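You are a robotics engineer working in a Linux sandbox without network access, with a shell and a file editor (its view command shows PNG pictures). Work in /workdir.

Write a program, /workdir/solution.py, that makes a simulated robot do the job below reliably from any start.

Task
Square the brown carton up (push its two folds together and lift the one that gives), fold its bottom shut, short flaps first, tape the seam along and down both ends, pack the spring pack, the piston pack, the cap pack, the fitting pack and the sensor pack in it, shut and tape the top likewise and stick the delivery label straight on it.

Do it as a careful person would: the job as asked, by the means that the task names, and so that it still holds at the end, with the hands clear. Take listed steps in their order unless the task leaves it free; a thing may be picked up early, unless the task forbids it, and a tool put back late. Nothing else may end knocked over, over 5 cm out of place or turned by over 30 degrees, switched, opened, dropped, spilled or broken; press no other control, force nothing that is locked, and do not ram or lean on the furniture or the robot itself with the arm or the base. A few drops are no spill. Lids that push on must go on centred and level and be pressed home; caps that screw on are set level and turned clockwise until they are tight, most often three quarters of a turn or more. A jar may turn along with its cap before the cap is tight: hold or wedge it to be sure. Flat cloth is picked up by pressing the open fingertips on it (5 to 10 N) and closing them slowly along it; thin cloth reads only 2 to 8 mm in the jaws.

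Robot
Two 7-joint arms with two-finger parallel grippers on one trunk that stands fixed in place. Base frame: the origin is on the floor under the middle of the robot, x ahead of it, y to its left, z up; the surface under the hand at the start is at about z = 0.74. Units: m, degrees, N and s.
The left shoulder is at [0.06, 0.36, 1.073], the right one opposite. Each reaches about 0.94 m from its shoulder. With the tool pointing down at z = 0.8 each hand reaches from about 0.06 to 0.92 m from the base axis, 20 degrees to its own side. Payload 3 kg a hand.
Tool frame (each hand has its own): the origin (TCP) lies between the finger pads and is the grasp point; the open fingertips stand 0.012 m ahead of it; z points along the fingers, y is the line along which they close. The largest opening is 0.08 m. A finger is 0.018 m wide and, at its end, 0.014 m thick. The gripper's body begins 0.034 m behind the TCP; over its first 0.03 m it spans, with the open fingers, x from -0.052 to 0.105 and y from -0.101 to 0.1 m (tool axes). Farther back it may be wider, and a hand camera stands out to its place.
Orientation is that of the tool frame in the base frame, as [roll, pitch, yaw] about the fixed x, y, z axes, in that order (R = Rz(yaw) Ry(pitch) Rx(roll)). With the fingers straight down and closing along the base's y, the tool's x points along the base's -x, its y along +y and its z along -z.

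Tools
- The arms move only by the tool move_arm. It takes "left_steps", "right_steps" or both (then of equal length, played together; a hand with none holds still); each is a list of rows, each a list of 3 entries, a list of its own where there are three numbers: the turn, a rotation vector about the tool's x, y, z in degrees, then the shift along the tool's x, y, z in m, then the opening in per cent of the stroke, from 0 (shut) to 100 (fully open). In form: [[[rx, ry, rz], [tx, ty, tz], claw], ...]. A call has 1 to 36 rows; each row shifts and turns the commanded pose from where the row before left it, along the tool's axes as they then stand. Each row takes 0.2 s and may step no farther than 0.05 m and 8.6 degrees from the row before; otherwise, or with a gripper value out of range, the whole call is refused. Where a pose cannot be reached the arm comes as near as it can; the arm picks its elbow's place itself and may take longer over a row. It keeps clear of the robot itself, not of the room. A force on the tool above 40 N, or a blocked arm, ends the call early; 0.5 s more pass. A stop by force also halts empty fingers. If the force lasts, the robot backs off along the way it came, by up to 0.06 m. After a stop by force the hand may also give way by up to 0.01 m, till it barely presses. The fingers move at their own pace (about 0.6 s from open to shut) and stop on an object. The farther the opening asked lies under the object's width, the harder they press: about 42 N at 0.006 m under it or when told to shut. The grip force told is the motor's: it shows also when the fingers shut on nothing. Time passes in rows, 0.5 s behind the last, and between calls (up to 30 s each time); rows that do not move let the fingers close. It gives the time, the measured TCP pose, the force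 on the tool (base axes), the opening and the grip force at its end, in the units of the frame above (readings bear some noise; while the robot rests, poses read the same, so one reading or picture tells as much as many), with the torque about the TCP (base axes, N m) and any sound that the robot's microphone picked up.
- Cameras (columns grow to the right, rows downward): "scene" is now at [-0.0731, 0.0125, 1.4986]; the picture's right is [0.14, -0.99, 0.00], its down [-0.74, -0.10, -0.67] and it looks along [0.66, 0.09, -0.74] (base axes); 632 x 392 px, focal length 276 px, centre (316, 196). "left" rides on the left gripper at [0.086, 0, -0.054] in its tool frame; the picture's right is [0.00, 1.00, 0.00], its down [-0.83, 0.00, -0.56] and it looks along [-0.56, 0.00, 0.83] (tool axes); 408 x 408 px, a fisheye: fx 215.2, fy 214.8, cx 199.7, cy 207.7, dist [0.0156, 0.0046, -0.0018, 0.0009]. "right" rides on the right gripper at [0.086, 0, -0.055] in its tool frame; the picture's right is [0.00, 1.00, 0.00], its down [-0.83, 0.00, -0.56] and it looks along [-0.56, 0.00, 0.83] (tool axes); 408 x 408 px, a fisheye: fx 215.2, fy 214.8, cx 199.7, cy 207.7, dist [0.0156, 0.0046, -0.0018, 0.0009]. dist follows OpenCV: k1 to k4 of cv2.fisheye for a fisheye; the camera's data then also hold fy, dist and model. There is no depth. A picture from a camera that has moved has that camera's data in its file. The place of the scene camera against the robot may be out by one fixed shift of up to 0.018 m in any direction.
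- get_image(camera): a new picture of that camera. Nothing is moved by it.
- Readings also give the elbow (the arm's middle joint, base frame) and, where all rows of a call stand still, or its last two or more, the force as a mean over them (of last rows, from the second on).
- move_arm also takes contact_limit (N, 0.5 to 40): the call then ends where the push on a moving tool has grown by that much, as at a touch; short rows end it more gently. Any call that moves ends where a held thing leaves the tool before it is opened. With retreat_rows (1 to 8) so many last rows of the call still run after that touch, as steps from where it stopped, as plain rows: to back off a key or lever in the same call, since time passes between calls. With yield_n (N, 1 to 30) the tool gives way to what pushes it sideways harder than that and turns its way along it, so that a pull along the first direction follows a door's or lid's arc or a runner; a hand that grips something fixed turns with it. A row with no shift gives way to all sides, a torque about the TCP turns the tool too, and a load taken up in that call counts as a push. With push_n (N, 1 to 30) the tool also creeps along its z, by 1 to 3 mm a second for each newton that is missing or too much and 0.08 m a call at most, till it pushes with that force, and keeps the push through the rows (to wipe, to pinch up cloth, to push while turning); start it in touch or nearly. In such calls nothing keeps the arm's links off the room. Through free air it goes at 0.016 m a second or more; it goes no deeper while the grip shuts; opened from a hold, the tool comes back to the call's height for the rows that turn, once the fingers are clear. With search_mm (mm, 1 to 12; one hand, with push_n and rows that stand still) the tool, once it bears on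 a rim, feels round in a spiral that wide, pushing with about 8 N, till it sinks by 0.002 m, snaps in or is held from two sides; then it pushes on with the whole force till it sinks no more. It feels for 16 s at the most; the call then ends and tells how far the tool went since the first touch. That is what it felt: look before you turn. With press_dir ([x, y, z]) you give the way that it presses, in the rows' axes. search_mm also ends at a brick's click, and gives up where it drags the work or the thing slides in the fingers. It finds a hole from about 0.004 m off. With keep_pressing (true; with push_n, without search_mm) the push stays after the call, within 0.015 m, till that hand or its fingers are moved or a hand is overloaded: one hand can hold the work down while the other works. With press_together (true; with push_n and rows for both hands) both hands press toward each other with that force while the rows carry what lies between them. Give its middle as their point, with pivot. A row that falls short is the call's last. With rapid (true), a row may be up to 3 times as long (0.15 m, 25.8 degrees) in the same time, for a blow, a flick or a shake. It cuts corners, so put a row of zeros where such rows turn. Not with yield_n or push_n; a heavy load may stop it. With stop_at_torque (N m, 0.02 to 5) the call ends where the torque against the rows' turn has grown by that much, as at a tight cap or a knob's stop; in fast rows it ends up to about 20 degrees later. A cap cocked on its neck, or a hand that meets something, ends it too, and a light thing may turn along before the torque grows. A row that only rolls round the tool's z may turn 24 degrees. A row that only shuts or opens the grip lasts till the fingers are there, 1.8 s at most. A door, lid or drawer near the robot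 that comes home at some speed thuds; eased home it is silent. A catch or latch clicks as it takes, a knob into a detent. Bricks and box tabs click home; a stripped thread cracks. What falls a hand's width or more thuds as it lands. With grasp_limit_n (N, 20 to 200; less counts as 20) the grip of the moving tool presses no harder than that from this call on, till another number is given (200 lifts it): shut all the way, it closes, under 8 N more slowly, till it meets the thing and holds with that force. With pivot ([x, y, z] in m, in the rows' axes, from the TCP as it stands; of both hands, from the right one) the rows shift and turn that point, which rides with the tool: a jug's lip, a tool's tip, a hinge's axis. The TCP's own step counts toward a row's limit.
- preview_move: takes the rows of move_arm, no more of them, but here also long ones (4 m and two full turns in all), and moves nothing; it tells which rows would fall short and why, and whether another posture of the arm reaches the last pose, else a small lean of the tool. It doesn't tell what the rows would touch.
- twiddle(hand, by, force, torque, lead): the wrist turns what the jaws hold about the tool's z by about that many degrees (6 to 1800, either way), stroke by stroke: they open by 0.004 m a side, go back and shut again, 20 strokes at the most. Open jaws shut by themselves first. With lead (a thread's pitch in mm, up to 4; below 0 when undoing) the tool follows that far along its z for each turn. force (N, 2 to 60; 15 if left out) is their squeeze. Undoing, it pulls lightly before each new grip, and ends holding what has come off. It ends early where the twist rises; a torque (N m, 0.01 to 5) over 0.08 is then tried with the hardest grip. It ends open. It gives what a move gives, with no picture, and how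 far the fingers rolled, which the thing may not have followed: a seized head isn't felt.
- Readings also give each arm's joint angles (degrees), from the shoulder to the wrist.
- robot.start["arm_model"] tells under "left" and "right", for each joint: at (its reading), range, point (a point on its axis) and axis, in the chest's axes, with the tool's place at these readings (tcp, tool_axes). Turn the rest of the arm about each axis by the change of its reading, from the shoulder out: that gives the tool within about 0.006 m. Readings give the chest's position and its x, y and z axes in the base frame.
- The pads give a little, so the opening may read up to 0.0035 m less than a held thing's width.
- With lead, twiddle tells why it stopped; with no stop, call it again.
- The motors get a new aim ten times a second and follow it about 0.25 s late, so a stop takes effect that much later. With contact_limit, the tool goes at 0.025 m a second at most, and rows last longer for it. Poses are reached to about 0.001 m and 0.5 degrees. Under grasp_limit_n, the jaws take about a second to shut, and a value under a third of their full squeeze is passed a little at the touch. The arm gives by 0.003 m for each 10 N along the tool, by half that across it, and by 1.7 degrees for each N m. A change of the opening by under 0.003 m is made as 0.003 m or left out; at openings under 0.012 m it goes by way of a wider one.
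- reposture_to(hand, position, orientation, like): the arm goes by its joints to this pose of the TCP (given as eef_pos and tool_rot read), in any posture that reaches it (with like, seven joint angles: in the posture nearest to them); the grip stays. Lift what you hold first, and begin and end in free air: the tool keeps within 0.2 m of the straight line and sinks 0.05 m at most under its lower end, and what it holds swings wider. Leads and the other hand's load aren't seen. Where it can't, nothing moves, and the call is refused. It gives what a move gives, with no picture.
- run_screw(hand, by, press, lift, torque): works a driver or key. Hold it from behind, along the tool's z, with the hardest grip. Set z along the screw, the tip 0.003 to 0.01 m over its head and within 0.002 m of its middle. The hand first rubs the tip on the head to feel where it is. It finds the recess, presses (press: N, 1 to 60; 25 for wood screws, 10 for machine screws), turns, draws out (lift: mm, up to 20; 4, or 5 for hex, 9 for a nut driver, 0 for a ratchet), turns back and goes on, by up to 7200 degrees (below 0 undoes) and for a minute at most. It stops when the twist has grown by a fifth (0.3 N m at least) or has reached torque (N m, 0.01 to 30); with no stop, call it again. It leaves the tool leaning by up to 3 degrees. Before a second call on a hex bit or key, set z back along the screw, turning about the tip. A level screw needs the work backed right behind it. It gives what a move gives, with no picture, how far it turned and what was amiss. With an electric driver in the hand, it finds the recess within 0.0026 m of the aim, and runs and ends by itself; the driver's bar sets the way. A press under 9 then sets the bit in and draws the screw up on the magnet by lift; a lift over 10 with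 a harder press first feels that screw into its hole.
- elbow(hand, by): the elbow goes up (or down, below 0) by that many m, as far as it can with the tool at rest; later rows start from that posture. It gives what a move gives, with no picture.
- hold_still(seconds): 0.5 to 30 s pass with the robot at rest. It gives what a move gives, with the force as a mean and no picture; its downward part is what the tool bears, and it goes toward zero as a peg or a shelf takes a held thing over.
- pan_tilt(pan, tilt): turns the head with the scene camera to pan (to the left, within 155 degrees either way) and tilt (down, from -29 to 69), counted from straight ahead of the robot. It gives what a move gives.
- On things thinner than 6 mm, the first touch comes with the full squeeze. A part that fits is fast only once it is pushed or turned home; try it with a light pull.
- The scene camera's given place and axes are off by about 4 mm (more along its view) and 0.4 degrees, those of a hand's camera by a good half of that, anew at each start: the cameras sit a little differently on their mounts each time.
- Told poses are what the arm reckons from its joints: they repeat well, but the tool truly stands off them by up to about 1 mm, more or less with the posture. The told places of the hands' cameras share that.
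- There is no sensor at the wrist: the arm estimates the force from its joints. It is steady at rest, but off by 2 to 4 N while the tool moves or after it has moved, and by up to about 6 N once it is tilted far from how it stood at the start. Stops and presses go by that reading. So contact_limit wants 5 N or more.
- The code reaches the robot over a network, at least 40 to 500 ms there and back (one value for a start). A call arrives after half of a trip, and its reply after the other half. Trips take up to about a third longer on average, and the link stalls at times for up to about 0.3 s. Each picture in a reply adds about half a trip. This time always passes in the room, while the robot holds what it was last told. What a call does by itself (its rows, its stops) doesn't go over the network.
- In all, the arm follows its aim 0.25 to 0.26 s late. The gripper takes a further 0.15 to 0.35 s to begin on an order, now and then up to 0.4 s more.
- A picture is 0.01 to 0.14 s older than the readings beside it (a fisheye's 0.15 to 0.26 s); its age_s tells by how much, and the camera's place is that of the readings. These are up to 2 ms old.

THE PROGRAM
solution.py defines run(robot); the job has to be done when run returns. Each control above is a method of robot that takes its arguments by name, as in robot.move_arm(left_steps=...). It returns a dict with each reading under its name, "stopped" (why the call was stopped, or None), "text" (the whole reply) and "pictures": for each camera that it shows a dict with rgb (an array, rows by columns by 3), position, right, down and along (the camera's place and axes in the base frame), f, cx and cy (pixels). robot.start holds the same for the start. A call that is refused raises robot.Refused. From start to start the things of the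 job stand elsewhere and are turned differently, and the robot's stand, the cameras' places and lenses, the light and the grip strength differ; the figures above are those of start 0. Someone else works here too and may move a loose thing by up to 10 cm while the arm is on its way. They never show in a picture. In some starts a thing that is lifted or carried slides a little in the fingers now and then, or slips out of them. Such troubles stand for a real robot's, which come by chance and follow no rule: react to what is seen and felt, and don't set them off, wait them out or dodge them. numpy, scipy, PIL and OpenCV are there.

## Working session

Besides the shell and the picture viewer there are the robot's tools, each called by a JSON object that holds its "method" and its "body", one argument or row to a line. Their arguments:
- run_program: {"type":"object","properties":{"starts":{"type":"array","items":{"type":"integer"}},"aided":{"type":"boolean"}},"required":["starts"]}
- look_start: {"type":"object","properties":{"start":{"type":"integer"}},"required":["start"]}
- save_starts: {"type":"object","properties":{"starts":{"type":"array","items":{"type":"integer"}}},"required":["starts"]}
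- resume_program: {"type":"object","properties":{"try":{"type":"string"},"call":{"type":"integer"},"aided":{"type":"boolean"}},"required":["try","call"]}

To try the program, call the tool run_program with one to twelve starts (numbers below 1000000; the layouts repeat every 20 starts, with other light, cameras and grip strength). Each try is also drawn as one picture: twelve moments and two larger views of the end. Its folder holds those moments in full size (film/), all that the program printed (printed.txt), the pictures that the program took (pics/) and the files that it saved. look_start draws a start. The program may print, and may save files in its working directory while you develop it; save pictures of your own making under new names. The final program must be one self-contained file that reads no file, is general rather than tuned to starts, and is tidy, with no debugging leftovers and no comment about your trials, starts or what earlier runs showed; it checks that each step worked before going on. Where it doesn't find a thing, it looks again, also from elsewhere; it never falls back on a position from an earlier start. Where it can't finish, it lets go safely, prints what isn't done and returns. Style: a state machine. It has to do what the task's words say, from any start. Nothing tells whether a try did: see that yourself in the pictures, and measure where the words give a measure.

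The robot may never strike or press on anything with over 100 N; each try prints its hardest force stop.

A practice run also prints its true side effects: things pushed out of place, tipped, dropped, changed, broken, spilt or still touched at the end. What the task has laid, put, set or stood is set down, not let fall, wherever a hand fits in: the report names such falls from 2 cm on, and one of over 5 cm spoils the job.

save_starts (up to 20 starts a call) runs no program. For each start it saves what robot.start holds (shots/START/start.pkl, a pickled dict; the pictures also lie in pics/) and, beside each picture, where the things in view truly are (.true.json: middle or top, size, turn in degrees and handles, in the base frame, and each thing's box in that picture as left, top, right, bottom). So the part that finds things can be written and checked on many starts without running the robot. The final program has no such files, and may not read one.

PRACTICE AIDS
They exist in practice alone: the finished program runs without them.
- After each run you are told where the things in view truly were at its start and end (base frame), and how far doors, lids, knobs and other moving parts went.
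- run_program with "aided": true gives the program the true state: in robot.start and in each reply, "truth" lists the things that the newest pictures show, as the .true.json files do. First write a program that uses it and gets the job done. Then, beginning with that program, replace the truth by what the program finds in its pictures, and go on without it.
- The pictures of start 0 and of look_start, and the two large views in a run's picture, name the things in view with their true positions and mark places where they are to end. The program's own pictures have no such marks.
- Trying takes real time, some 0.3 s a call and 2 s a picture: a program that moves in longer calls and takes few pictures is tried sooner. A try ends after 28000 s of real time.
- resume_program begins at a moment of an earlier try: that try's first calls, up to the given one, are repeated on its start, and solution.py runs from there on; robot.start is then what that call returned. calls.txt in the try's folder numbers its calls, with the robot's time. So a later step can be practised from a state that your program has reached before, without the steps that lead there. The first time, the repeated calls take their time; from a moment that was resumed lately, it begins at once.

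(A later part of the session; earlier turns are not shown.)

```bash
cd /workdir && cat src/00_base.py | sed -n 1,306p
```

```text
"""Erects a carton, tapes its bottom, packs it, tapes its top and labels it.

The job is a state machine (class Job). Each state looks with the hand cameras,
acts, checks the result and names the next state. Units: m, degrees, N.
"""
import collections
import copy
import functools
import itertools
import math
from typing import NamedTuple

import cv2
import numpy as np
from scipy.spatial.transform import Rotation

# ---------------------------------------------------------------- geometry

X, Y, Z = np.eye(3)
HANDS = ("left", "right")
SIDE = {"left": 1, "right": -1}


def vec(*numbers):
    return np.array(numbers, float)


def unit(v):
    return v / np.linalg.norm(v)


def sin(degrees):
    return math.sin(math.radians(degrees))


def cos(degrees):
    return math.cos(math.radians(degrees))


def wrap(degrees, period=360):
    return (degrees + period / 2) % period - period / 2


def heading(yaw):
    return vec(cos(yaw), sin(yaw), 0)


def turn(axis, degrees):
    return Rotation.from_rotvec(axis * degrees, degrees=True).as_matrix()


def aim(fingers, camera):
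    """Tool axes with the fingers along one direction and the camera toward another."""
    z = unit(fingers)
    x = unit(camera - z * (camera @ z))
    return np.column_stack([x, np.cross(z, x), z])


def leaning(toward, degrees):
    """The direction straight down, leant toward a level direction."""
    return -Z * cos(degrees) + toward * sin(degrees)


def sweep(first, last, step):
    """Evenly spaced values after the first, up to and including the last."""
    return np.linspace(first, last, 1 + max(1, math.ceil(abs(last - first) / step)))[1:]


class Pose(NamedTuple):
    """Where a tool is to be; an opening of None leaves the jaws as they are."""
    at: np.ndarray
    axes: np.ndarray
    opening: float = None

    def shifted(self, by):
        return self._replace(at=self.at + by)

    def backed(self, by):
        return self.shifted(-by * self.axes[:, 2])

    def at_height(self, z):
        return self.shifted((z - self.at[2]) * Z)

    def opened(self, opening):
        return self._replace(opening=opening)


def placing(tool_point, at, axes, opening=None):
    """The pose that brings a point of the tool to a place."""
    return Pose(at - axes @ tool_point, axes, opening)


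class Spot(NamedTuple):
    """Where a thing stands on the table and which way its long axis points."""
    x: float
    y: float
    yaw: float

    @property
    def along(self):
        return heading(self.yaw)

    @property
    def left(self):
        return heading(self.yaw + 90)

    def point(self, along=0.0, left=0.0, height=0.0):
        return vec(self.x, self.y, TABLE + height) + along * self.along + left * self.left

    def local(self, points):
        return (points - self.point()) @ np.column_stack([self.along, self.left, Z])

    def shifted(self, by):
        return Spot(self.x + by[0], self.y + by[1], self.yaw)

    def distance(self, other):
        return math.hypot(self.x - other.x, self.y - other.y)


class Block(NamedTuple):
    """An upright box, given by its ranges in the axes of a spot."""
    spot: Spot
    along: tuple
    left: tuple
    height: tuple

    def faces(self):
        corners = np.array([self.spot.point(*c) for c in itertools.product(self.along, self.left, self.height)])
        return corners[[[0, 1, 3, 2], [4, 5, 7, 6], [0, 1, 5, 4], [2, 3, 7, 6], [0, 2, 6, 4], [1, 3, 7, 5]]]

    def rim(self, height=None):
        """Points all round the block's top."""
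        top = self.faces()[5]
        points = np.vstack([np.linspace(a, b, 2 + int(np.linalg.norm(b - a) / 0.01))
                            for a, b in zip(top, np.roll(top, 1, 0))])
        return points if height is None else points * vec(1, 1, 0) + (TABLE + height) * Z

    def clearance(self, points):
        """Distance of the nearest point from the room that the block and its shadow take up."""
        low = vec(self.along[0], self.left[0], -1)
        high = vec(self.along[1], self.left[1], self.height[1])
        local = self.spot.local(points)
        return np.maximum(low - local, local - high).max(-1).min()

    def gap(self, other):
        """Distance between the footprints of two blocks."""
        return min(self.clearance(other.rim(0)), other.clearance(self.rim(0)))


def span(size):
    return -size / 2, size / 2


# ------------------------------------------------- measures of the things

TABLE = 0.74
CARD = 0.0035
LENGTH, WIDTH, WALL, FLAP = 0.24, 0.16, 0.101, 0.08
SLEEVE = WALL + 2 * FLAP
HINGE = {True: 0.1035, False: 0.182}    # upper long creases over the table: upright or bottom up
SHORT_DROP = 0.004                      # the short flaps' creases lie this much lower
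FLAT, FLAT_SKEW = (0.401, SLEEVE, 0.008), 2
FEEDER = (0.118, 0.12, 0.075)
LABEL_PANEL, LABEL_WIDTH = 0.038, 0.076
FEEDER_EDGE = -0.033                    # the edge that the label overhangs, from the label's middle


class Pack(NamedTuple):
    """A pack's measures as it lies, its spot if that is known, and the height of what it lies on."""
    name: str
    length: float
    width: float
    height: float
    colour: tuple
    spot: Spot = None
    floor: float = 0.0

    @property
    def top(self):
        return self.floor + self.height

    def at(self, spot):
        return self._replace(spot=spot)

    def shifted(self, by):
        return self.at(self.spot.shifted(by))

    def block(self):
        return Block(self.spot, span(self.length), span(self.width), (self.floor, self.top))

    def ways_to_lie(self):
        a, b, c = sorted(self[1:4], reverse=True)
        return [Pack(self.name, *size, *self[4:]) for size in ((a, b, c), (a, c, b), (b, c, a))]


# Colours are (warmth, greenness): log ratios of the channels, counted from the table's.
CARD_COLOUR, RED, WHITE = (0.335, 0.02), (0.75, -0.48), (-0.14, -0.02)
PACKS = (Pack("spring pack", 0.060, 0.045, 0.032, (1.2, 0.45)),
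         Pack("piston pack", 0.070, 0.050, 0.030, (-0.85, -0.04)),
         Pack("cap pack", 0.090, 0.046, 0.042, WHITE),
         Pack("fitting pack", 0.055, 0.042, 0.030, (-0.45, 0.42)),
         Pack("sensor pack", 0.050, 0.040, 0.036, (1.2, -0.02)))


# Ranges in the tool's axes: body, cable block, camera and its bracket, flange, wrist.
HAND_PARTS = (((-0.019, 0.019), (-0.101, 0.101), (-0.1, -0.034)),
              ((-0.052, -0.028), (-0.017, 0.017), (-0.078, -0.042)),
              ((0.078, 0.107), (-0.014, 0.014), (-0.077, -0.047)),
              ((0.02, 0.08), (-0.008, 0.008), (-0.09, -0.07)),
              ((-0.04, 0.04), (-0.04, 0.04), (-0.16, -0.105)),
              ((-0.047, 0.047), (-0.047, 0.047), (-0.26, -0.16)))


def finger_parts(opening):
    return [part for s in (1, -1) for part in (
        ((-0.009, 0.009), (s * opening / 2, s * (opening / 2 + 0.014)), (-0.02, 0.0125)),
        ((-0.01, 0.01), (s * opening / 2, s * (opening / 2 + 0.026)), (-0.04, -0.012)))]


def hand_faces(pose, parts):
    faces = np.vstack([Block(Spot(0, 0, 0), *part).faces() for part in parts]) - TABLE * Z
    return faces @ pose.axes.T + pose.at


def flat_block(spot):
    """The flat carton; its spot points from the bottom flaps to the top flaps."""
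    return Block(spot, span(FLAT[1]), span(FLAT[0]), (0, FLAT[2]))


def feeder_block(label):
    """The feeder under a label, whose spot points from its free end to its far end."""
    return Block(label, (FEEDER_EDGE, FEEDER_EDGE + FEEDER[0]), span(FEEDER[1]), (0, FEEDER[2]))


def label_block(spot, height):
    return Block(spot, span(3 * LABEL_PANEL), span(LABEL_WIDTH), (height - 0.0005, height))


def leaflet_blocks(foot, right, left):
    """The leaflet leans back from its foot; steps stand in for its slope."""
    return [Block(Spot(foot, 0, 0), (0.37 * low, 0.2), (right, left), (0, low + 0.03)) for low in np.arange(0, 0.26, 0.03)]


def gun_blocks(spot):
    """Handle, roll and head of the lying tape gun; its spot points from handle to head."""
    return (Block(spot, (-0.1535, -0.022), (-0.027, -0.005), (0.014, 0.044)),
            Block(spot, (-0.016, 0.09), (-0.043, 0.063), (0, 0.058)),
            Block(spot, (0.09, 0.155), (-0.063, -0.015), (0, 0.058)))


def gun_faces(spot, side=1):
    """The gun's red parts, its handle and its roll's hub; flipped (side -1), its plate hides much of them."""
    if side > 0:
        ring = [spot.point(0.037 + 0.03 * cos(a), 0.01 + 0.03 * sin(a), 0.057) for a in range(0, 360, 30)]
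        handle = gun_blocks(spot)[0].faces()
    else:
        ring = [spot.point(0.037 + 0.035 * cos(a), -0.01 - 0.035 * sin(a), 0.052) for a in np.linspace(20, 160, 12)]
        handle = Block(spot, (-0.1535, -0.045), (0.005, 0.027), (0.011, 0.041)).faces()
        handle[..., 2] += 0.07 * spot.local(handle)[..., 0]
    return np.vstack([handle, [[ring[i], ring[i + 1], ring[10 - i], ring[11 - i]] for i in range(5)]])


def lying_faces(spot, skew):
    """The open sleeve on its front wall, the side walls at the skew angle to it."""
    rise = -spot.left * WIDTH * cos(skew) + Z * (WIDTH * sin(skew) + CARD)
    low = [spot.point(0, s * (LENGTH / 2 + CARD), 0.001) for s in (1, -1)]
    corners = [low[0], low[1], low[1] + rise, low[0] + rise]
    half = spot.along * SLEEVE / 2
    return np.array([[a - half, a + half, b + half, b - half] for a, b in zip(corners, corners[1:] + corners[:1])])


class Standing(NamedTuple):
    """The standing carton; flap angles count from vertical (0) inward to shut (90)."""
    spot: Spot
    upright: bool
    skew: float = 90.0
    left: float = 0.0
    right: float = 0.0
    near: float = 0.0
    far: float = 0.0

    def is_splayed(self):
        return max(self.left, self.right) < -25

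    def faces(self):
        spot = self.spot
        across = (WIDTH / 2 + CARD) * (spot.along * cos(self.skew) + spot.left * sin(self.skew))
        half = (LENGTH / 2 + CARD) * spot.along
        corners = [spot.point() + a * half + b * across for a, b in ((-1, 1), (1, 1), (1, -1), (-1, -1))]
        faces = [corners] if self.upright else []
        for k, angle in enumerate((self.left, self.far, self.right, self.near)):
            a, b = corners[k], corners[(k + 1) % 4]
            edge = unit(b - a)
            crease = Z * (HINGE[self.upright] + CARD * max(0, sin(angle)) - SHORT_DROP * (k % 2))
            flap = FLAP * (Z * cos(angle) + vec(edge[1], -edge[0], 0) * sin(angle))
            first, last = a + crease + CARD * edge, b + crease - CARD * edge
            faces += [[a, b, b + crease, a + crease], [first, last, last + flap, first + flap]]
        return np.array(faces)


def bounds(spot, faces):
    """The block, in the axes of a spot, that holds all the faces."""
    local = spot.local(faces.reshape(-1, 3))
    return Block(spot, *zip(local.min(0), local.max(0)))
```

{"method": "run_program", "body": {
  "starts": [0]
}}

```text
start 0: the program ran to its end; ended at 126 s after 40 calls; force stops 0; side effects: none; picture: runs/070_start0/film.png
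truly, at the start (base frame, m): brown carton middle [0.575, -0.09, 0.742], turned -90.0 degrees; spring pack middle [0.46, 0.203, 0.756], turned -167.0 degrees; brown carton inside top [0.53, -0.09, 0.823], turned -90.0 degrees; piston pack middle [0.478, 0.272, 0.755], turned -2.0 degrees; cap pack middle [0.558, 0.215, 0.761], turned -88.0 degrees; fitting pack middle [0.587, 0.091, 0.755], turned -95.0 degrees; sensor pack middle [0.688, 0.087, 0.758], turned -177.0 degrees; delivery label middle [0.665, 0.215, 0.815], turned -90.0 degrees; brown carton back wall middle [0.575, -0.25, 0.751], turned to 178.0 degrees (shut 90.0, open 0.0); brown carton back bottom flap middle [0.484, -0.25, 0.751], turned to 0.0 degrees (shut 90.0, open 0.0); brown carton front bottom flap middle [0.484, -0.09, 0.742], turned to 0.0 degrees (shut 90.0, open 0.0); label feeder middle [0.691, 0.215, 0.777], turned -90.0 degrees; brown carton back top flap middle [0.666, -0.25, 0.751], turned to 0.0 degrees (shut 90.0, open 0.0); brown carton left bottom flap middle [0.488, -0.05, 0.748], turned to 0.0 degrees (shut 90.0, open 0.0); brown carton left wall middle [0.575, -0.05, 0.748], turned to 2.0 degrees (shut 90.0, open 0.0); brown carton front top flap middle [0.666, -0.09, 0.742], turned to 0.0 degrees (shut 90.0, open 0.0)
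truly, at the end (base frame, m): brown carton middle [0.575, -0.09, 0.742], turned -90.0 degrees; spring pack middle [0.46, 0.203, 0.756], turned -167.0 degrees; brown carton inside top [0.53, -0.09, 0.823], turned -90.0 degrees; piston pack middle [0.478, 0.272, 0.755], turned -2.0 degrees; cap pack middle [0.558, 0.215, 0.761], turned -88.0 degrees; fitting pack middle [0.587, 0.091, 0.755], turned -95.0 degrees; sensor pack middle [0.688, 0.087, 0.758], turned -177.0 degrees; delivery label middle [0.665, 0.215, 0.815], turned -90.0 degrees; red tape gun middle [0.635, -0.647, 0.769], turned 1.0 degrees; label feeder middle [0.691, 0.215, 0.777], turned -90.0 degrees; brown carton right wall middle [0.575, -0.29, 0.745], turned to 2.0 degrees (shut 90.0, open 0.0); brown carton right top flap middle [0.662, -0.29, 0.745], turned to -0.0 degrees (shut 90.0, open 0.0); brown carton right bottom flap middle [0.488, -0.29, 0.745], turned to -0.0 degrees (shut 90.0, open 0.0)
truly, parts that move: brown carton back wall turns from 90 (shut) to 0 (open) degrees: 178 at the start, 178 to 178 on the way, 178 at the end; brown carton back bottom flap turns from 90 (shut) to 0 (open) degrees: 0 at the start, 0 to 0 on the way, 0 at the end; brown carton front bottom flap turns from 90 (shut) to 0 (open) degrees: 0 at the start, 0 to 0 on the way, 0 at the end; brown carton back top flap turns from 90 (shut) to 0 (open) degrees: 0 at the start, 0 to 0 on the way, 0 at the end; brown carton left bottom flap turns from 90 (shut) to 0 (open) degrees: 0 at the start, 0 to 0 on the way, 0 at the end; brown carton left wall turns from 90 (shut) to 0 (open) degrees: 2 at the start, 2 to 2 on the way, 2 at the end; brown carton front top flap turns from 90 (shut) to 0 (open) degrees: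 0 at the start, 0 to 0 on the way, 0 at the end; brown carton left top flap turns from 90 (shut) to 0 (open) degrees: 0 at the start, 0 to 0 on the way, 0 at the end
[213] Trouble in state restore_gun: a hand did not get to its pose
[251] halted
[251] real 183 s
```

{"method": "resume_program", "body": {
  "try": "069_start31",
  "call": 211,
  "aided": true
}}

```text
start 31: the program ran to its end; ended at 564 s after 31 calls; force stops 0; side effects: none; picture: runs/071_start31/film.png
truly, at the start (base frame, m): brown carton middle [0.645, -0.216, 0.742], turned -78.0 degrees; spring pack middle [0.521, -0.013, 0.756], turned 171.0 degrees; brown carton inside top [0.601, -0.226, 0.823], turned -78.0 degrees; piston pack middle [0.497, 0.163, 0.755], turned 98.0 degrees; cap pack middle [0.623, 0.024, 0.761], turned -65.0 degrees; fitting pack middle [0.819, -0.119, 0.755], turned -100.0 degrees; sensor pack middle [0.644, 0.116, 0.758], turned 93.0 degrees; delivery label middle [0.772, 0.035, 0.815], turned -90.0 degrees; brown carton back bottom flap middle [0.589, -0.392, 0.751], turned to 0.0 degrees (shut 90.0, open 0.0); label feeder middle [0.798, 0.035, 0.777], turned -90.0 degrees; brown carton front bottom flap middle [0.555, -0.235, 0.742], turned to 0.0 degrees (shut 90.0, open 0.0); brown carton back wall middle [0.678, -0.373, 0.751], turned to 178.0 degrees (shut 90.0, open 0.0); brown carton left bottom flap middle [0.551, -0.195, 0.748], turned to 0.0 degrees (shut 90.0, open 0.0); brown carton left wall middle [0.636, -0.177, 0.748], turned to 2.0 degrees (shut 90.0, open 0.0); brown carton back top flap middle [0.767, -0.354, 0.751], turned to 0.0 degrees (shut 90.0, open 0.0); brown carton front top flap middle [0.734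, -0.197, 0.742], turned to 0.0 degrees (shut 90.0, open 0.0)
truly, at the end (base frame, m): brown carton middle [0.627, -0.277, 0.871], turned 20.0 degrees; spring pack middle [0.521, 0.069, 0.756], turned 171.0 degrees; piston pack middle [0.497, 0.163, 0.755], turned 98.0 degrees; cap pack middle [0.581, 0.207, 0.761], turned -65.0 degrees; fitting pack middle [0.739, 0.19, 0.755], turned -101.0 degrees; sensor pack middle [0.644, 0.116, 0.758], turned 93.0 degrees; delivery label middle [0.772, 0.035, 0.815], turned -90.0 degrees; red tape gun middle [0.634, -0.646, 0.769], turned 1.0 degrees; brown carton front bottom flap middle [0.618, -0.252, 0.953], turned to 40.8 degrees (shut 90.0, open 0.0); brown carton front top flap middle [0.627, -0.277, 0.78], turned to -0.2 degrees (shut 90.0, open 0.0); brown carton left wall middle [0.486, -0.241, 0.871], turned to 88.7 degrees (shut 90.0, open 0.0); brown carton left bottom flap middle [0.525, -0.228, 0.92], turned to 87.6 degrees (shut 90.0, open 0.0); brown carton back bottom flap middle [0.584, -0.149, 0.951], turned to 44.1 degrees (shut 90.0, open 0.0)
truly, parts that move: brown carton back bottom flap turns from 90 (shut) to 0 (open) degrees: 0 at the start, -89.9 to 82.8 on the way, 44.1 at the end; brown carton front bottom flap turns from 90 (shut) to 0 (open) degrees: 0 at the start, -90.1 to 82.2 on the way, 40.8 at the end; brown carton back wall turns from 90 (shut) to 0 (open) degrees: 178 at the start, 46.7 to 178 on the way, 91.3 at the end; brown carton left bottom flap turns from 90 (shut) to 0 (open) degrees: 0 at the start, -0.4 to 92.2 on the way, 87.6 at the end; brown carton left wall turns from 90 (shut) to 0 (open) degrees: 2 at the start, 2 to 133.3 on the way, 88.7 at the end; brown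 carton back top flap turns from 90 (shut) to 0 (open) degrees: 0 at the start, -1.6 to 1.3 on the way, -0 at the end; brown carton front top flap turns from 90 (shut) to 0 (open) degrees: 0 at the start, -0.8 to 3.1 on the way, -0.2 at the end; brown carton left top flap turns from 90 (shut) to 0 (open) degrees: 0 at the start, 0 to 0 on the way, 0 at the end
[242] halted
[242] real 678 s
```

```bash
cd /workdir; ./lg 071 | cut -c1-260; ls runs/071_start31
```

```text
# /workdir/runs/071_start31
==== restore_gun (call 211, real 528 s)
212 475s go>travel:1921 R(594,-663,937) C=(627,-277,871)y20t90 spring=(521,69,756)y171 piston=(497,163,755)y98 cap=(581,207,761)y-65 fitting=(739,190,755)y-101 sensor=(644,116,758)y93 delivery_label=(772,35,815)y-90 red_tape_gun=(799,-362,767)y-100t176 C_front
 SEE gun (803,-371)y-98.0 -1
215 484s go>travel:1921 R(810,-323,1021) C_back_wall=91
     C_right_B=88 C_right_wall=89
 SEE gun (799,-363)y-100.4 -1
218 491s go>travel:1932 R(782,-398,838) o0.0/28N
219 492s press:1933 R(782,-398,824) o0.0/28N 
220 493s press:1933 R(782,-399,810) miss9/0 o0.0/28N STOP row 1 (right hand): touch red_tape_gun=(802,-361,769)y-101t179
221 494s press:1933 R(783,-397,810)F(-1,-1,4) miss3/0 o0.0/28N red_tape_gun=(802,-359,769)y-101t180
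222 502s :1934 R(655,-620,857) o0.0/28N red_tape_gun=(677,-576,767)y-100t176
==== restore_gun (call 222, real 577 s)
223 503s go>travel:1921 R(594,-662,937)
 SEE gun (679,-575)y-99.1 -1
226 510s go>travel:1921 R(687,-526,1021)
 SEE gun (678,-578)y-99.4 -1
229 519s go>travel:1929 R(716,-447,798) 
230 521s relay_gun>take_handle:1929 R(716,-448,758)
231 524s grip>jaws:1929 R(716,-448,758) o22.1/18N
232 530s relay_gun:1929 R(716,-447,1065)F(-1,0,-6) o22.1/22N red_tape_gun=(692,-487,939)y-99t109
233 538s go>travel:1929 R(667,-639,1125)F(-2,4,-5) o22.1/21N red_tape_gun=(734,-618,1009)y7t69
234 540s go>travel:1929 R(660,-662,1064)F(-1,3,-7) o22.1/21N red_tape_gun=(699,-644,934)y1t74
235 543s relay_gun:1929 R(661,-661,1021)F(-2,2,-4) miss31/0 o22.1/21N q(-97,45,74,116,-51,26,-179) STOP row 2 (right hand): touch red_tape_gun=(700,-645,891)y0t74
236 551s relay_gun:1929 R(498,-664,850) o22.1/21N red_tape_gun=(630,-647,811)y0t17
237 553s relay_gun:1929 R(496,-664,770) o22.1/21N red_tape_gun=(634,-646,770)y1t1
238 555s relay_gun>jaws:1929 R(495,-664,770)
239 557s relay_gun:1929 R(496,-665,899)
==== restore_gun (call 239, real 669 s)
240 563s go>travel:1921 R(594,-663,937)
 SEE gun (632,-648)y0.5 1
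==== check_seam (call 242, real 678 s)
!!!! halted
!!!! real 678 s
calls.txt
f214_gun.jpg
f217_gun.jpg
f225_gun.jpg
f228_gun.jpg
f242_gun.jpg
film
film.png
log.txt
pics
printed.txt
snap211.pkl
snap222.pkl
snap239.pkl
solution.py
v214r.pkl
v217r.pkl
v225r.pkl
v228r.pkl
v242r.pkl
```

```bash
cd /workdir; ./build trouble=4
```

```text
['align', 'check_label', 'check_seam', 'clear', 'crack', 'crease', 'inspect', 'label', 'pack', 'restore_gun', 'shut', 'splay', 'square', 'stand', 'survey', 'tape', 'turn_over']
```

{"method": "run_program", "body": {
  "starts": [43,52,46,45],
  "aided": true
}}

```text
start 43: the program ran to its end; ended at 1239 s after 549 calls; force stops 0; side effects: none; picture: runs/072_start43/film.png
truly, at the start (base frame, m): brown carton middle [0.725, -0.14, 0.742], turned -90.0 degrees; spring pack middle [0.632, 0.024, 0.756], turned -13.0 degrees; brown carton inside top [0.68, -0.14, 0.823], turned -90.0 degrees; piston pack middle [0.573, 0.126, 0.755], turned 92.0 degrees; cap pack middle [0.701, 0.253, 0.761], turned 88.0 degrees; fitting pack middle [0.616, 0.244, 0.755], turned -95.0 degrees; sensor pack middle [0.863, 0.054, 0.758], turned 173.0 degrees; delivery label middle [0.815, 0.165, 0.815], turned -90.0 degrees; brown carton front bottom flap middle [0.634, -0.14, 0.742], turned to 0.0 degrees (shut 90.0, open 0.0); brown carton left bottom flap middle [0.638, -0.1, 0.748], turned to 0.0 degrees (shut 90.0, open 0.0); brown carton back bottom flap middle [0.634, -0.3, 0.751], turned to 0.0 degrees (shut 90.0, open 0.0); label feeder middle [0.841, 0.165, 0.777], turned -90.0 degrees; brown carton left wall middle [0.725, -0.1, 0.748], turned to 2.0 degrees (shut 90.0, open 0.0); brown carton back wall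 middle [0.725, -0.3, 0.751], turned to 178.0 degrees (shut 90.0, open 0.0); brown carton left top flap middle [0.812, -0.1, 0.748], turned to 0.0 degrees (shut 90.0, open 0.0); brown carton front top flap middle [0.816, -0.14, 0.742], turned to 0.0 degrees (shut 90.0, open 0.0)
truly, at the end (base frame, m): brown carton middle [0.581, -0.182, 0.792], turned 172.0 degrees; delivery label middle [0.584, -0.137, 0.845], turned -99.0 degrees; brown carton back top flap middle [0.593, -0.059, 0.843], turned to 90.0 degrees (shut 90.0, open 0.0); brown carton back wall middle [0.598, -0.019, 0.793], turned to 92.0 degrees (shut 90.0, open 0.0); red tape gun middle [0.745, -0.53, 0.769], turned 6.0 degrees; brown carton right top flap middle [0.509, -0.088, 0.839], turned to 89.8 degrees (shut 90.0, open 0.0); brown carton front top flap middle [0.587, -0.141, 0.843], turned to 90.1 degrees (shut 90.0, open 0.0)
truly, parts that move: brown carton front bottom flap turns from 90 (shut) to 0 (open) degrees: 0 at the start, -90.4 to 90.3 on the way, 90 at the end; brown carton left bottom flap turns from 90 (shut) to 0 (open) degrees: 0 at the start, 0 to 91 on the way, 89.7 at the end; brown carton back bottom flap turns from 90 (shut) to 0 (open) degrees: 0 at the start, -90.1 to 90.3 on the way, 90 at the end; brown carton left wall turns from 90 (shut) to 0 (open) degrees: 2 at the start, 2 to 132.7 on the way, 88 at the end; brown carton back wall turns from 90 (shut) to 0 (open) degrees: 178 at the start, 47.3 to 178 on the way, 92 at the end; brown carton left top flap turns from 90 (shut) to 0 (open) degrees: 0 at the start, -1.5 to 90.4 on the way, 89.8 at the end; brown carton front top flap turns from 90 (shut) to 0 (open) degrees: 0 at the start, -87.3 to 90.3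 on the way, 90.1 at the end; brown carton back top flap turns from 90 (shut) to 0 (open) degrees: 0 at the start, -88.3 to 90.3 on the way, 90 at the end
[189] Trouble in state tape: stopped in row 17 (right hand): the held thing left the tool; the commanded pose is now the measured one
[330] Trouble in state pack: stopped in row 5 (left hand): the held thing left the tool; the commanded pose is now the measured one
[425] Trouble in state tape: stopped in row 13 (right hand): the held thing left the tool; the commanded pose is now the measured one
[549] The job is done.
[549] real 2535 s

start 52: the program ran to its end; ended at 270 s after 122 calls; force stops 4, the hardest at 45 N; side effects: sp gun was pushed out of place; picture: runs/072_start52/film.png
truly, at the start (base frame, m): brown carton middle [0.525, -0.09, 0.742], turned -90.0 degrees; spring pack middle [0.416, 0.124, 0.756], turned 85.0 degrees; brown carton inside top [0.48, -0.09, 0.823], turned -90.0 degrees; piston pack middle [0.615, 0.084, 0.755], turned 110.0 degrees; cap pack middle [0.471, 0.22, 0.761], turned 173.0 degrees; fitting pack middle [0.533, 0.123, 0.755], turned 111.0 degrees; sensor pack middle [0.446, 0.303, 0.758], turned -83.0 degrees; delivery label middle [0.615, 0.215, 0.815], turned -90.0 degrees; brown carton left wall middle [0.525, -0.05, 0.748], turned to 2.0 degrees (shut 90.0, open 0.0); label feeder middle [0.641, 0.215, 0.777], turned -90.0 degrees; brown carton back wall middle [0.525, -0.25, 0.751], turned to 178.0 degrees (shut 90.0, open 0.0); brown carton left bottom flap middle [0.438, -0.05, 0.748], turned to 0.0 degrees (shut 90.0, open 0.0); brown carton front bottom flap middle [0.434, -0.09, 0.742], turned to 0.0 degrees (shut 90.0, open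 0.0); brown carton left top flap middle [0.612, -0.05, 0.748], turned to 0.0 degrees (shut 90.0, open 0.0); brown carton front top flap middle [0.616, -0.09, 0.742], turned to 0.0 degrees (shut 90.0, open 0.0); brown carton back bottom flap middle [0.434, -0.25, 0.751], turned to 0.0 degrees (shut 90.0, open 0.0)
truly, at the end (base frame, m): brown carton middle [0.626, -0.238, 0.742], turned -87.0 degrees; spring pack middle [0.416, 0.124, 0.756], turned 85.0 degrees; brown carton inside top [0.582, -0.24, 0.823], turned -87.0 degrees; piston pack middle [0.698, 0.092, 0.755], turned 154.0 degrees; cap pack middle [0.471, 0.22, 0.761], turned 173.0 degrees; fitting pack middle [0.539, 0.111, 0.755], turned 111.0 degrees; sensor pack middle [0.446, 0.303, 0.758], turned -83.0 degrees; delivery label middle [0.615, 0.215, 0.815], turned -90.0 degrees; red tape gun middle [0.55, -0.582, 0.769], turned -35.0 degrees; label feeder middle [0.641, 0.215, 0.777], turned -90.0 degrees; brown carton back bottom flap middle [0.543, -0.402, 0.751], turned to 0.0 degrees (shut 90.0, open 0.0); brown carton back wall middle [0.634, -0.398, 0.751], turned to 178.0 degrees (shut 90.0, open 0.0); brown carton back top flap middle [0.726, -0.393, 0.751], turned to -0.1 degrees (shut 90.0, open 0.0); brown carton front bottom flap middle [0.535, -0.242, 0.742], turned to 0.0 degrees (shut 90.0, open 0.0)
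truly, parts that move: brown carton left wall turns from 90 (shut) to 0 (open) degrees: 2 at the start, 2 to 2 on the way, 2 at the end; brown carton back wall turns from 90 (shut) to 0 (open) degrees: 178 at the start, 178 to 178 on the way, 178 at the end; brown carton left bottom flap turns from 90 (shut) to 0 (open) degrees: 0 at the start, 0 to 0 on the way, 0 at the end; brown carton front bottom flap turns from 90 (shut) to 0 (open) degrees: 0 at the start, 0 to 0 on the way, 0 at the end; brown carton left top flap turns from 90 (shut) to 0 (open) degrees: 0 at the start, 0 to 0 on the way, 0 at the end; brown carton front top flap turns from 90 (shut) to 0 (open) degrees: 0 at the start, 0 to 0.1 on the way, 0.1 at the end; brown carton back bottom flap turns from 90 (shut) to 0 (open) degrees: 0 at the start, 0 to 0 on the way, 0 at the end; brown carton back top flap turns from 90 (shut) to 0 (open) degrees: 0 at the start, -0.1 to 0 on the way, -0.1 at the end
[79] Trouble in state crack: stopped in row 12 (right hand): the force on the tool passed its limit at 45 N (the readings are from after the stop); the com
[89] Trouble in state crack: stopped in row 12 (right hand): the force on the tool passed its limit at 40 N (the readings are from after the stop); the com
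[99] Trouble in state crack: stopped in row 12 (right hand): the force on the tool passed its limit at 42 N (the readings are from after the stop); the com
[109] Trouble in state crack: stopped in row 12 (right hand): the force on the tool passed its limit at 44 N (the readings are from after the stop); the com
[122] Not done: squaring the carton up, folding its bottom shut, taping its bottom, packing, folding its top shut, taping its top, sticking the label on
[122] real 364 s

start 46: the program ran to its end; ended at 305 s after 88 calls; force stops 0; side effects: none; picture: runs/072_start46/film.png
truly, at the start (base frame, m): brown carton middle [0.675, -0.24, 0.742], turned -90.0 degrees; spring pack middle [0.702, -0.047, 0.756], turned -79.0 degrees; brown carton inside top [0.63, -0.24, 0.823], turned -90.0 degrees; piston pack middle [0.57, 0.065, 0.755], turned -93.0 degrees; cap pack middle [0.658, 0.065, 0.761], turned -88.0 degrees; fitting pack middle [0.833, -0.071, 0.755], turned -179.0 degrees; sensor pack middle [0.558, 0.151, 0.758], turned -112.0 degrees; delivery label middle [0.765, 0.065, 0.815], turned -90.0 degrees; brown carton front bottom flap middle [0.584, -0.24, 0.742], turned to 0.0 degrees (shut 90.0, open 0.0); brown carton left bottom flap middle [0.588, -0.2, 0.748], turned to 0.0 degrees (shut 90.0, open 0.0); brown carton back bottom flap middle [0.584, -0.4, 0.751], turned to 0.0 degrees (shut 90.0, open 0.0); brown carton left wall middle [0.675, -0.2, 0.748], turned to 2.0 degrees (shut 90.0, open 0.0); brown carton back wall middle [0.675, -0.4, 0.751], turned to 178.0 degrees (shut 90.0, open 0.0); label feeder middle [0.791, 0.065, 0.777], turned -90.0 degrees; brown carton left top flap middle [0.762, -0.2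, 0.748], turned to 0.0 degrees (shut 90.0, open 0.0); brown carton front top flap middle [0.766, -0.24, 0.742], turned to 0.0 degrees (shut 90.0, open 0.0)
truly, at the end (base frame, m): brown carton middle [0.675, -0.24, 0.742], turned -90.0 degrees; spring pack middle [0.702, -0.047, 0.756], turned -79.0 degrees; brown carton inside top [0.63, -0.24, 0.823], turned -90.0 degrees; piston pack middle [0.57, 0.065, 0.755], turned -93.0 degrees; cap pack middle [0.658, 0.065, 0.761], turned -88.0 degrees; fitting pack middle [0.833, -0.071, 0.755], turned -179.0 degrees; sensor pack middle [0.558, 0.151, 0.758], turned -112.0 degrees; delivery label middle [0.765, 0.065, 0.815], turned -90.0 degrees; brown carton back bottom flap middle [0.584, -0.4, 0.751], turned to 0.0 degrees (shut 90.0, open 0.0); brown carton back wall middle [0.675, -0.4, 0.751], turned to 178.0 degrees (shut 90.0, open 0.0); red tape gun middle [0.693, -0.628, 0.769], turned 5.0 degrees
truly, parts that move: brown carton front bottom flap turns from 90 (shut) to 0 (open) degrees: 0 at the start, 0 to 0 on the way, 0 at the end; brown carton left bottom flap turns from 90 (shut) to 0 (open) degrees: 0 at the start, 0 to 0 on the way, 0 at the end; brown carton back bottom flap turns from 90 (shut) to 0 (open) degrees: 0 at the start, 0 to 0 on the way, 0 at the end; brown carton left wall turns from 90 (shut) to 0 (open) degrees: 2 at the start, 2 to 2 on the way, 2 at the end; brown carton back wall turns from 90 (shut) to 0 (open) degrees: 178 at the start, 178 to 178 on the way, 178 at the end; brown carton left top flap turns from 90 (shut) to 0 (open) degrees: 0 at the start, 0 to 0 on the way, 0 at the end; brown carton front top flap turns from 90 (shut) to 0 (open) degrees: 0 at the start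, 0 to 0 on the way, 0 at the end; brown carton back top flap turns from 90 (shut) to 0 (open) degrees: 0 at the start, 0 to 0 on the way, 0 at the end
[17] Trouble in state survey: not all things were found
[38] Trouble in state survey: not all things were found
[59] Trouble in state survey: not all things were found
[80] Trouble in state survey: not all things were found
[88] Not done: squaring the carton up, folding its bottom shut, taping its bottom, packing, folding its top shut, taping its top, sticking the label on
[88] real 509 s

start 45: the program ran to its end; ended at 312 s after 88 calls; force stops 0; side effects: none; picture: runs/072_start45/film.png
truly, at the start (base frame, m): brown carton middle [0.488, -0.217, 0.742], turned -75.0 degrees; spring pack middle [0.439, -0.04, 0.756], turned 156.0 degrees; brown carton inside top [0.445, -0.228, 0.823], turned -75.0 degrees; piston pack middle [0.486, 0.193, 0.755], turned 164.0 degrees; cap pack middle [0.749, -0.131, 0.761], turned -96.0 degrees; fitting pack middle [0.537, 0.084, 0.755], turned 114.0 degrees; sensor pack middle [0.696, -0.014, 0.758], turned 164.0 degrees; delivery label middle [0.674, 0.148, 0.815], turned -98.0 degrees; label feeder middle [0.7, 0.145, 0.777], turned -98.0 degrees; brown carton front bottom flap middle [0.4, -0.24, 0.742], turned to 0.0 degrees (shut 90.0, open 0.0); brown carton left bottom flap middle [0.393, -0.201, 0.748], turned to 0.0 degrees (shut 90.0, open 0.0); brown carton back bottom flap middle [0.44, -0.395, 0.751], turned to 0.0 degrees (shut 90.0, open 0.0); brown carton left wall middle [0.478, -0.178, 0.748], turned to 2.0 degrees (shut 90.0, open 0.0); brown carton back wall middle [0.529, -0.372, 0.751], turned to 178.0 degrees (shut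 90.0, open 0.0); brown carton front top flap middle [0.576, -0.194, 0.742], turned to 0.0 degrees (shut 90.0, open 0.0); brown carton left top flap middle [0.562, -0.156, 0.748], turned to 0.0 degrees (shut 90.0, open 0.0)
truly, at the end (base frame, m): brown carton middle [0.488, -0.217, 0.742], turned -75.0 degrees; spring pack middle [0.439, -0.04, 0.756], turned 156.0 degrees; brown carton inside top [0.445, -0.228, 0.823], turned -75.0 degrees; piston pack middle [0.486, 0.193, 0.755], turned 164.0 degrees; cap pack middle [0.749, -0.131, 0.761], turned -96.0 degrees; fitting pack middle [0.537, 0.084, 0.755], turned 114.0 degrees; sensor pack middle [0.696, -0.014, 0.758], turned 164.0 degrees; delivery label middle [0.674, 0.148, 0.815], turned -98.0 degrees; red tape gun middle [0.593, -0.578, 0.769], turned 5.0 degrees; brown carton back bottom flap middle [0.44, -0.395, 0.751], turned to 0.0 degrees (shut 90.0, open 0.0); brown carton back wall middle [0.529, -0.372, 0.751], turned to 178.0 degrees (shut 90.0, open 0.0); label feeder middle [0.7, 0.145, 0.777], turned -98.0 degrees; brown carton back top flap middle [0.617, -0.348, 0.751], turned to 0.0 degrees (shut 90.0, open 0.0)
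truly, parts that move: brown carton front bottom flap turns from 90 (shut) to 0 (open) degrees: 0 at the start, 0 to 0 on the way, 0 at the end; brown carton left bottom flap turns from 90 (shut) to 0 (open) degrees: 0 at the start, 0 to 0 on the way, 0 at the end; brown carton back bottom flap turns from 90 (shut) to 0 (open) degrees: 0 at the start, 0 to 0 on the way, 0 at the end; brown carton left wall turns from 90 (shut) to 0 (open) degrees: 2 at the start, 2 to 2 on the way, 2 at the end; brown carton back wall turns from 90 (shut) to 0 (open) degrees: 178 at the start, 178 to 178 on the way, 178 at the end; brown carton front top flap turns from 90 (shut) to 0 (open) degrees: 0 at the start, 0 to 0 on the way, 0 at the end; brown carton left top flap turns from 90 (shut) to 0 (open) degrees: 0 at the start, 0 to 0 on the way, 0 at the end; brown carton back top flap turns from 90 (shut) to 0 (open) degrees: 0 at the start, 0 to 0 on the way, 0 at the end
[17] Trouble in state survey: not all things were found
[38] Trouble in state survey: not all things were found
[59] Trouble in state survey: not all things were found
[80] Trouble in state survey: not all things were found
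[88] Not done: squaring the carton up, folding its bottom shut, taping its bottom, packing, folding its top shut, taping its top, sticking the label on
[88] real 532 s
```

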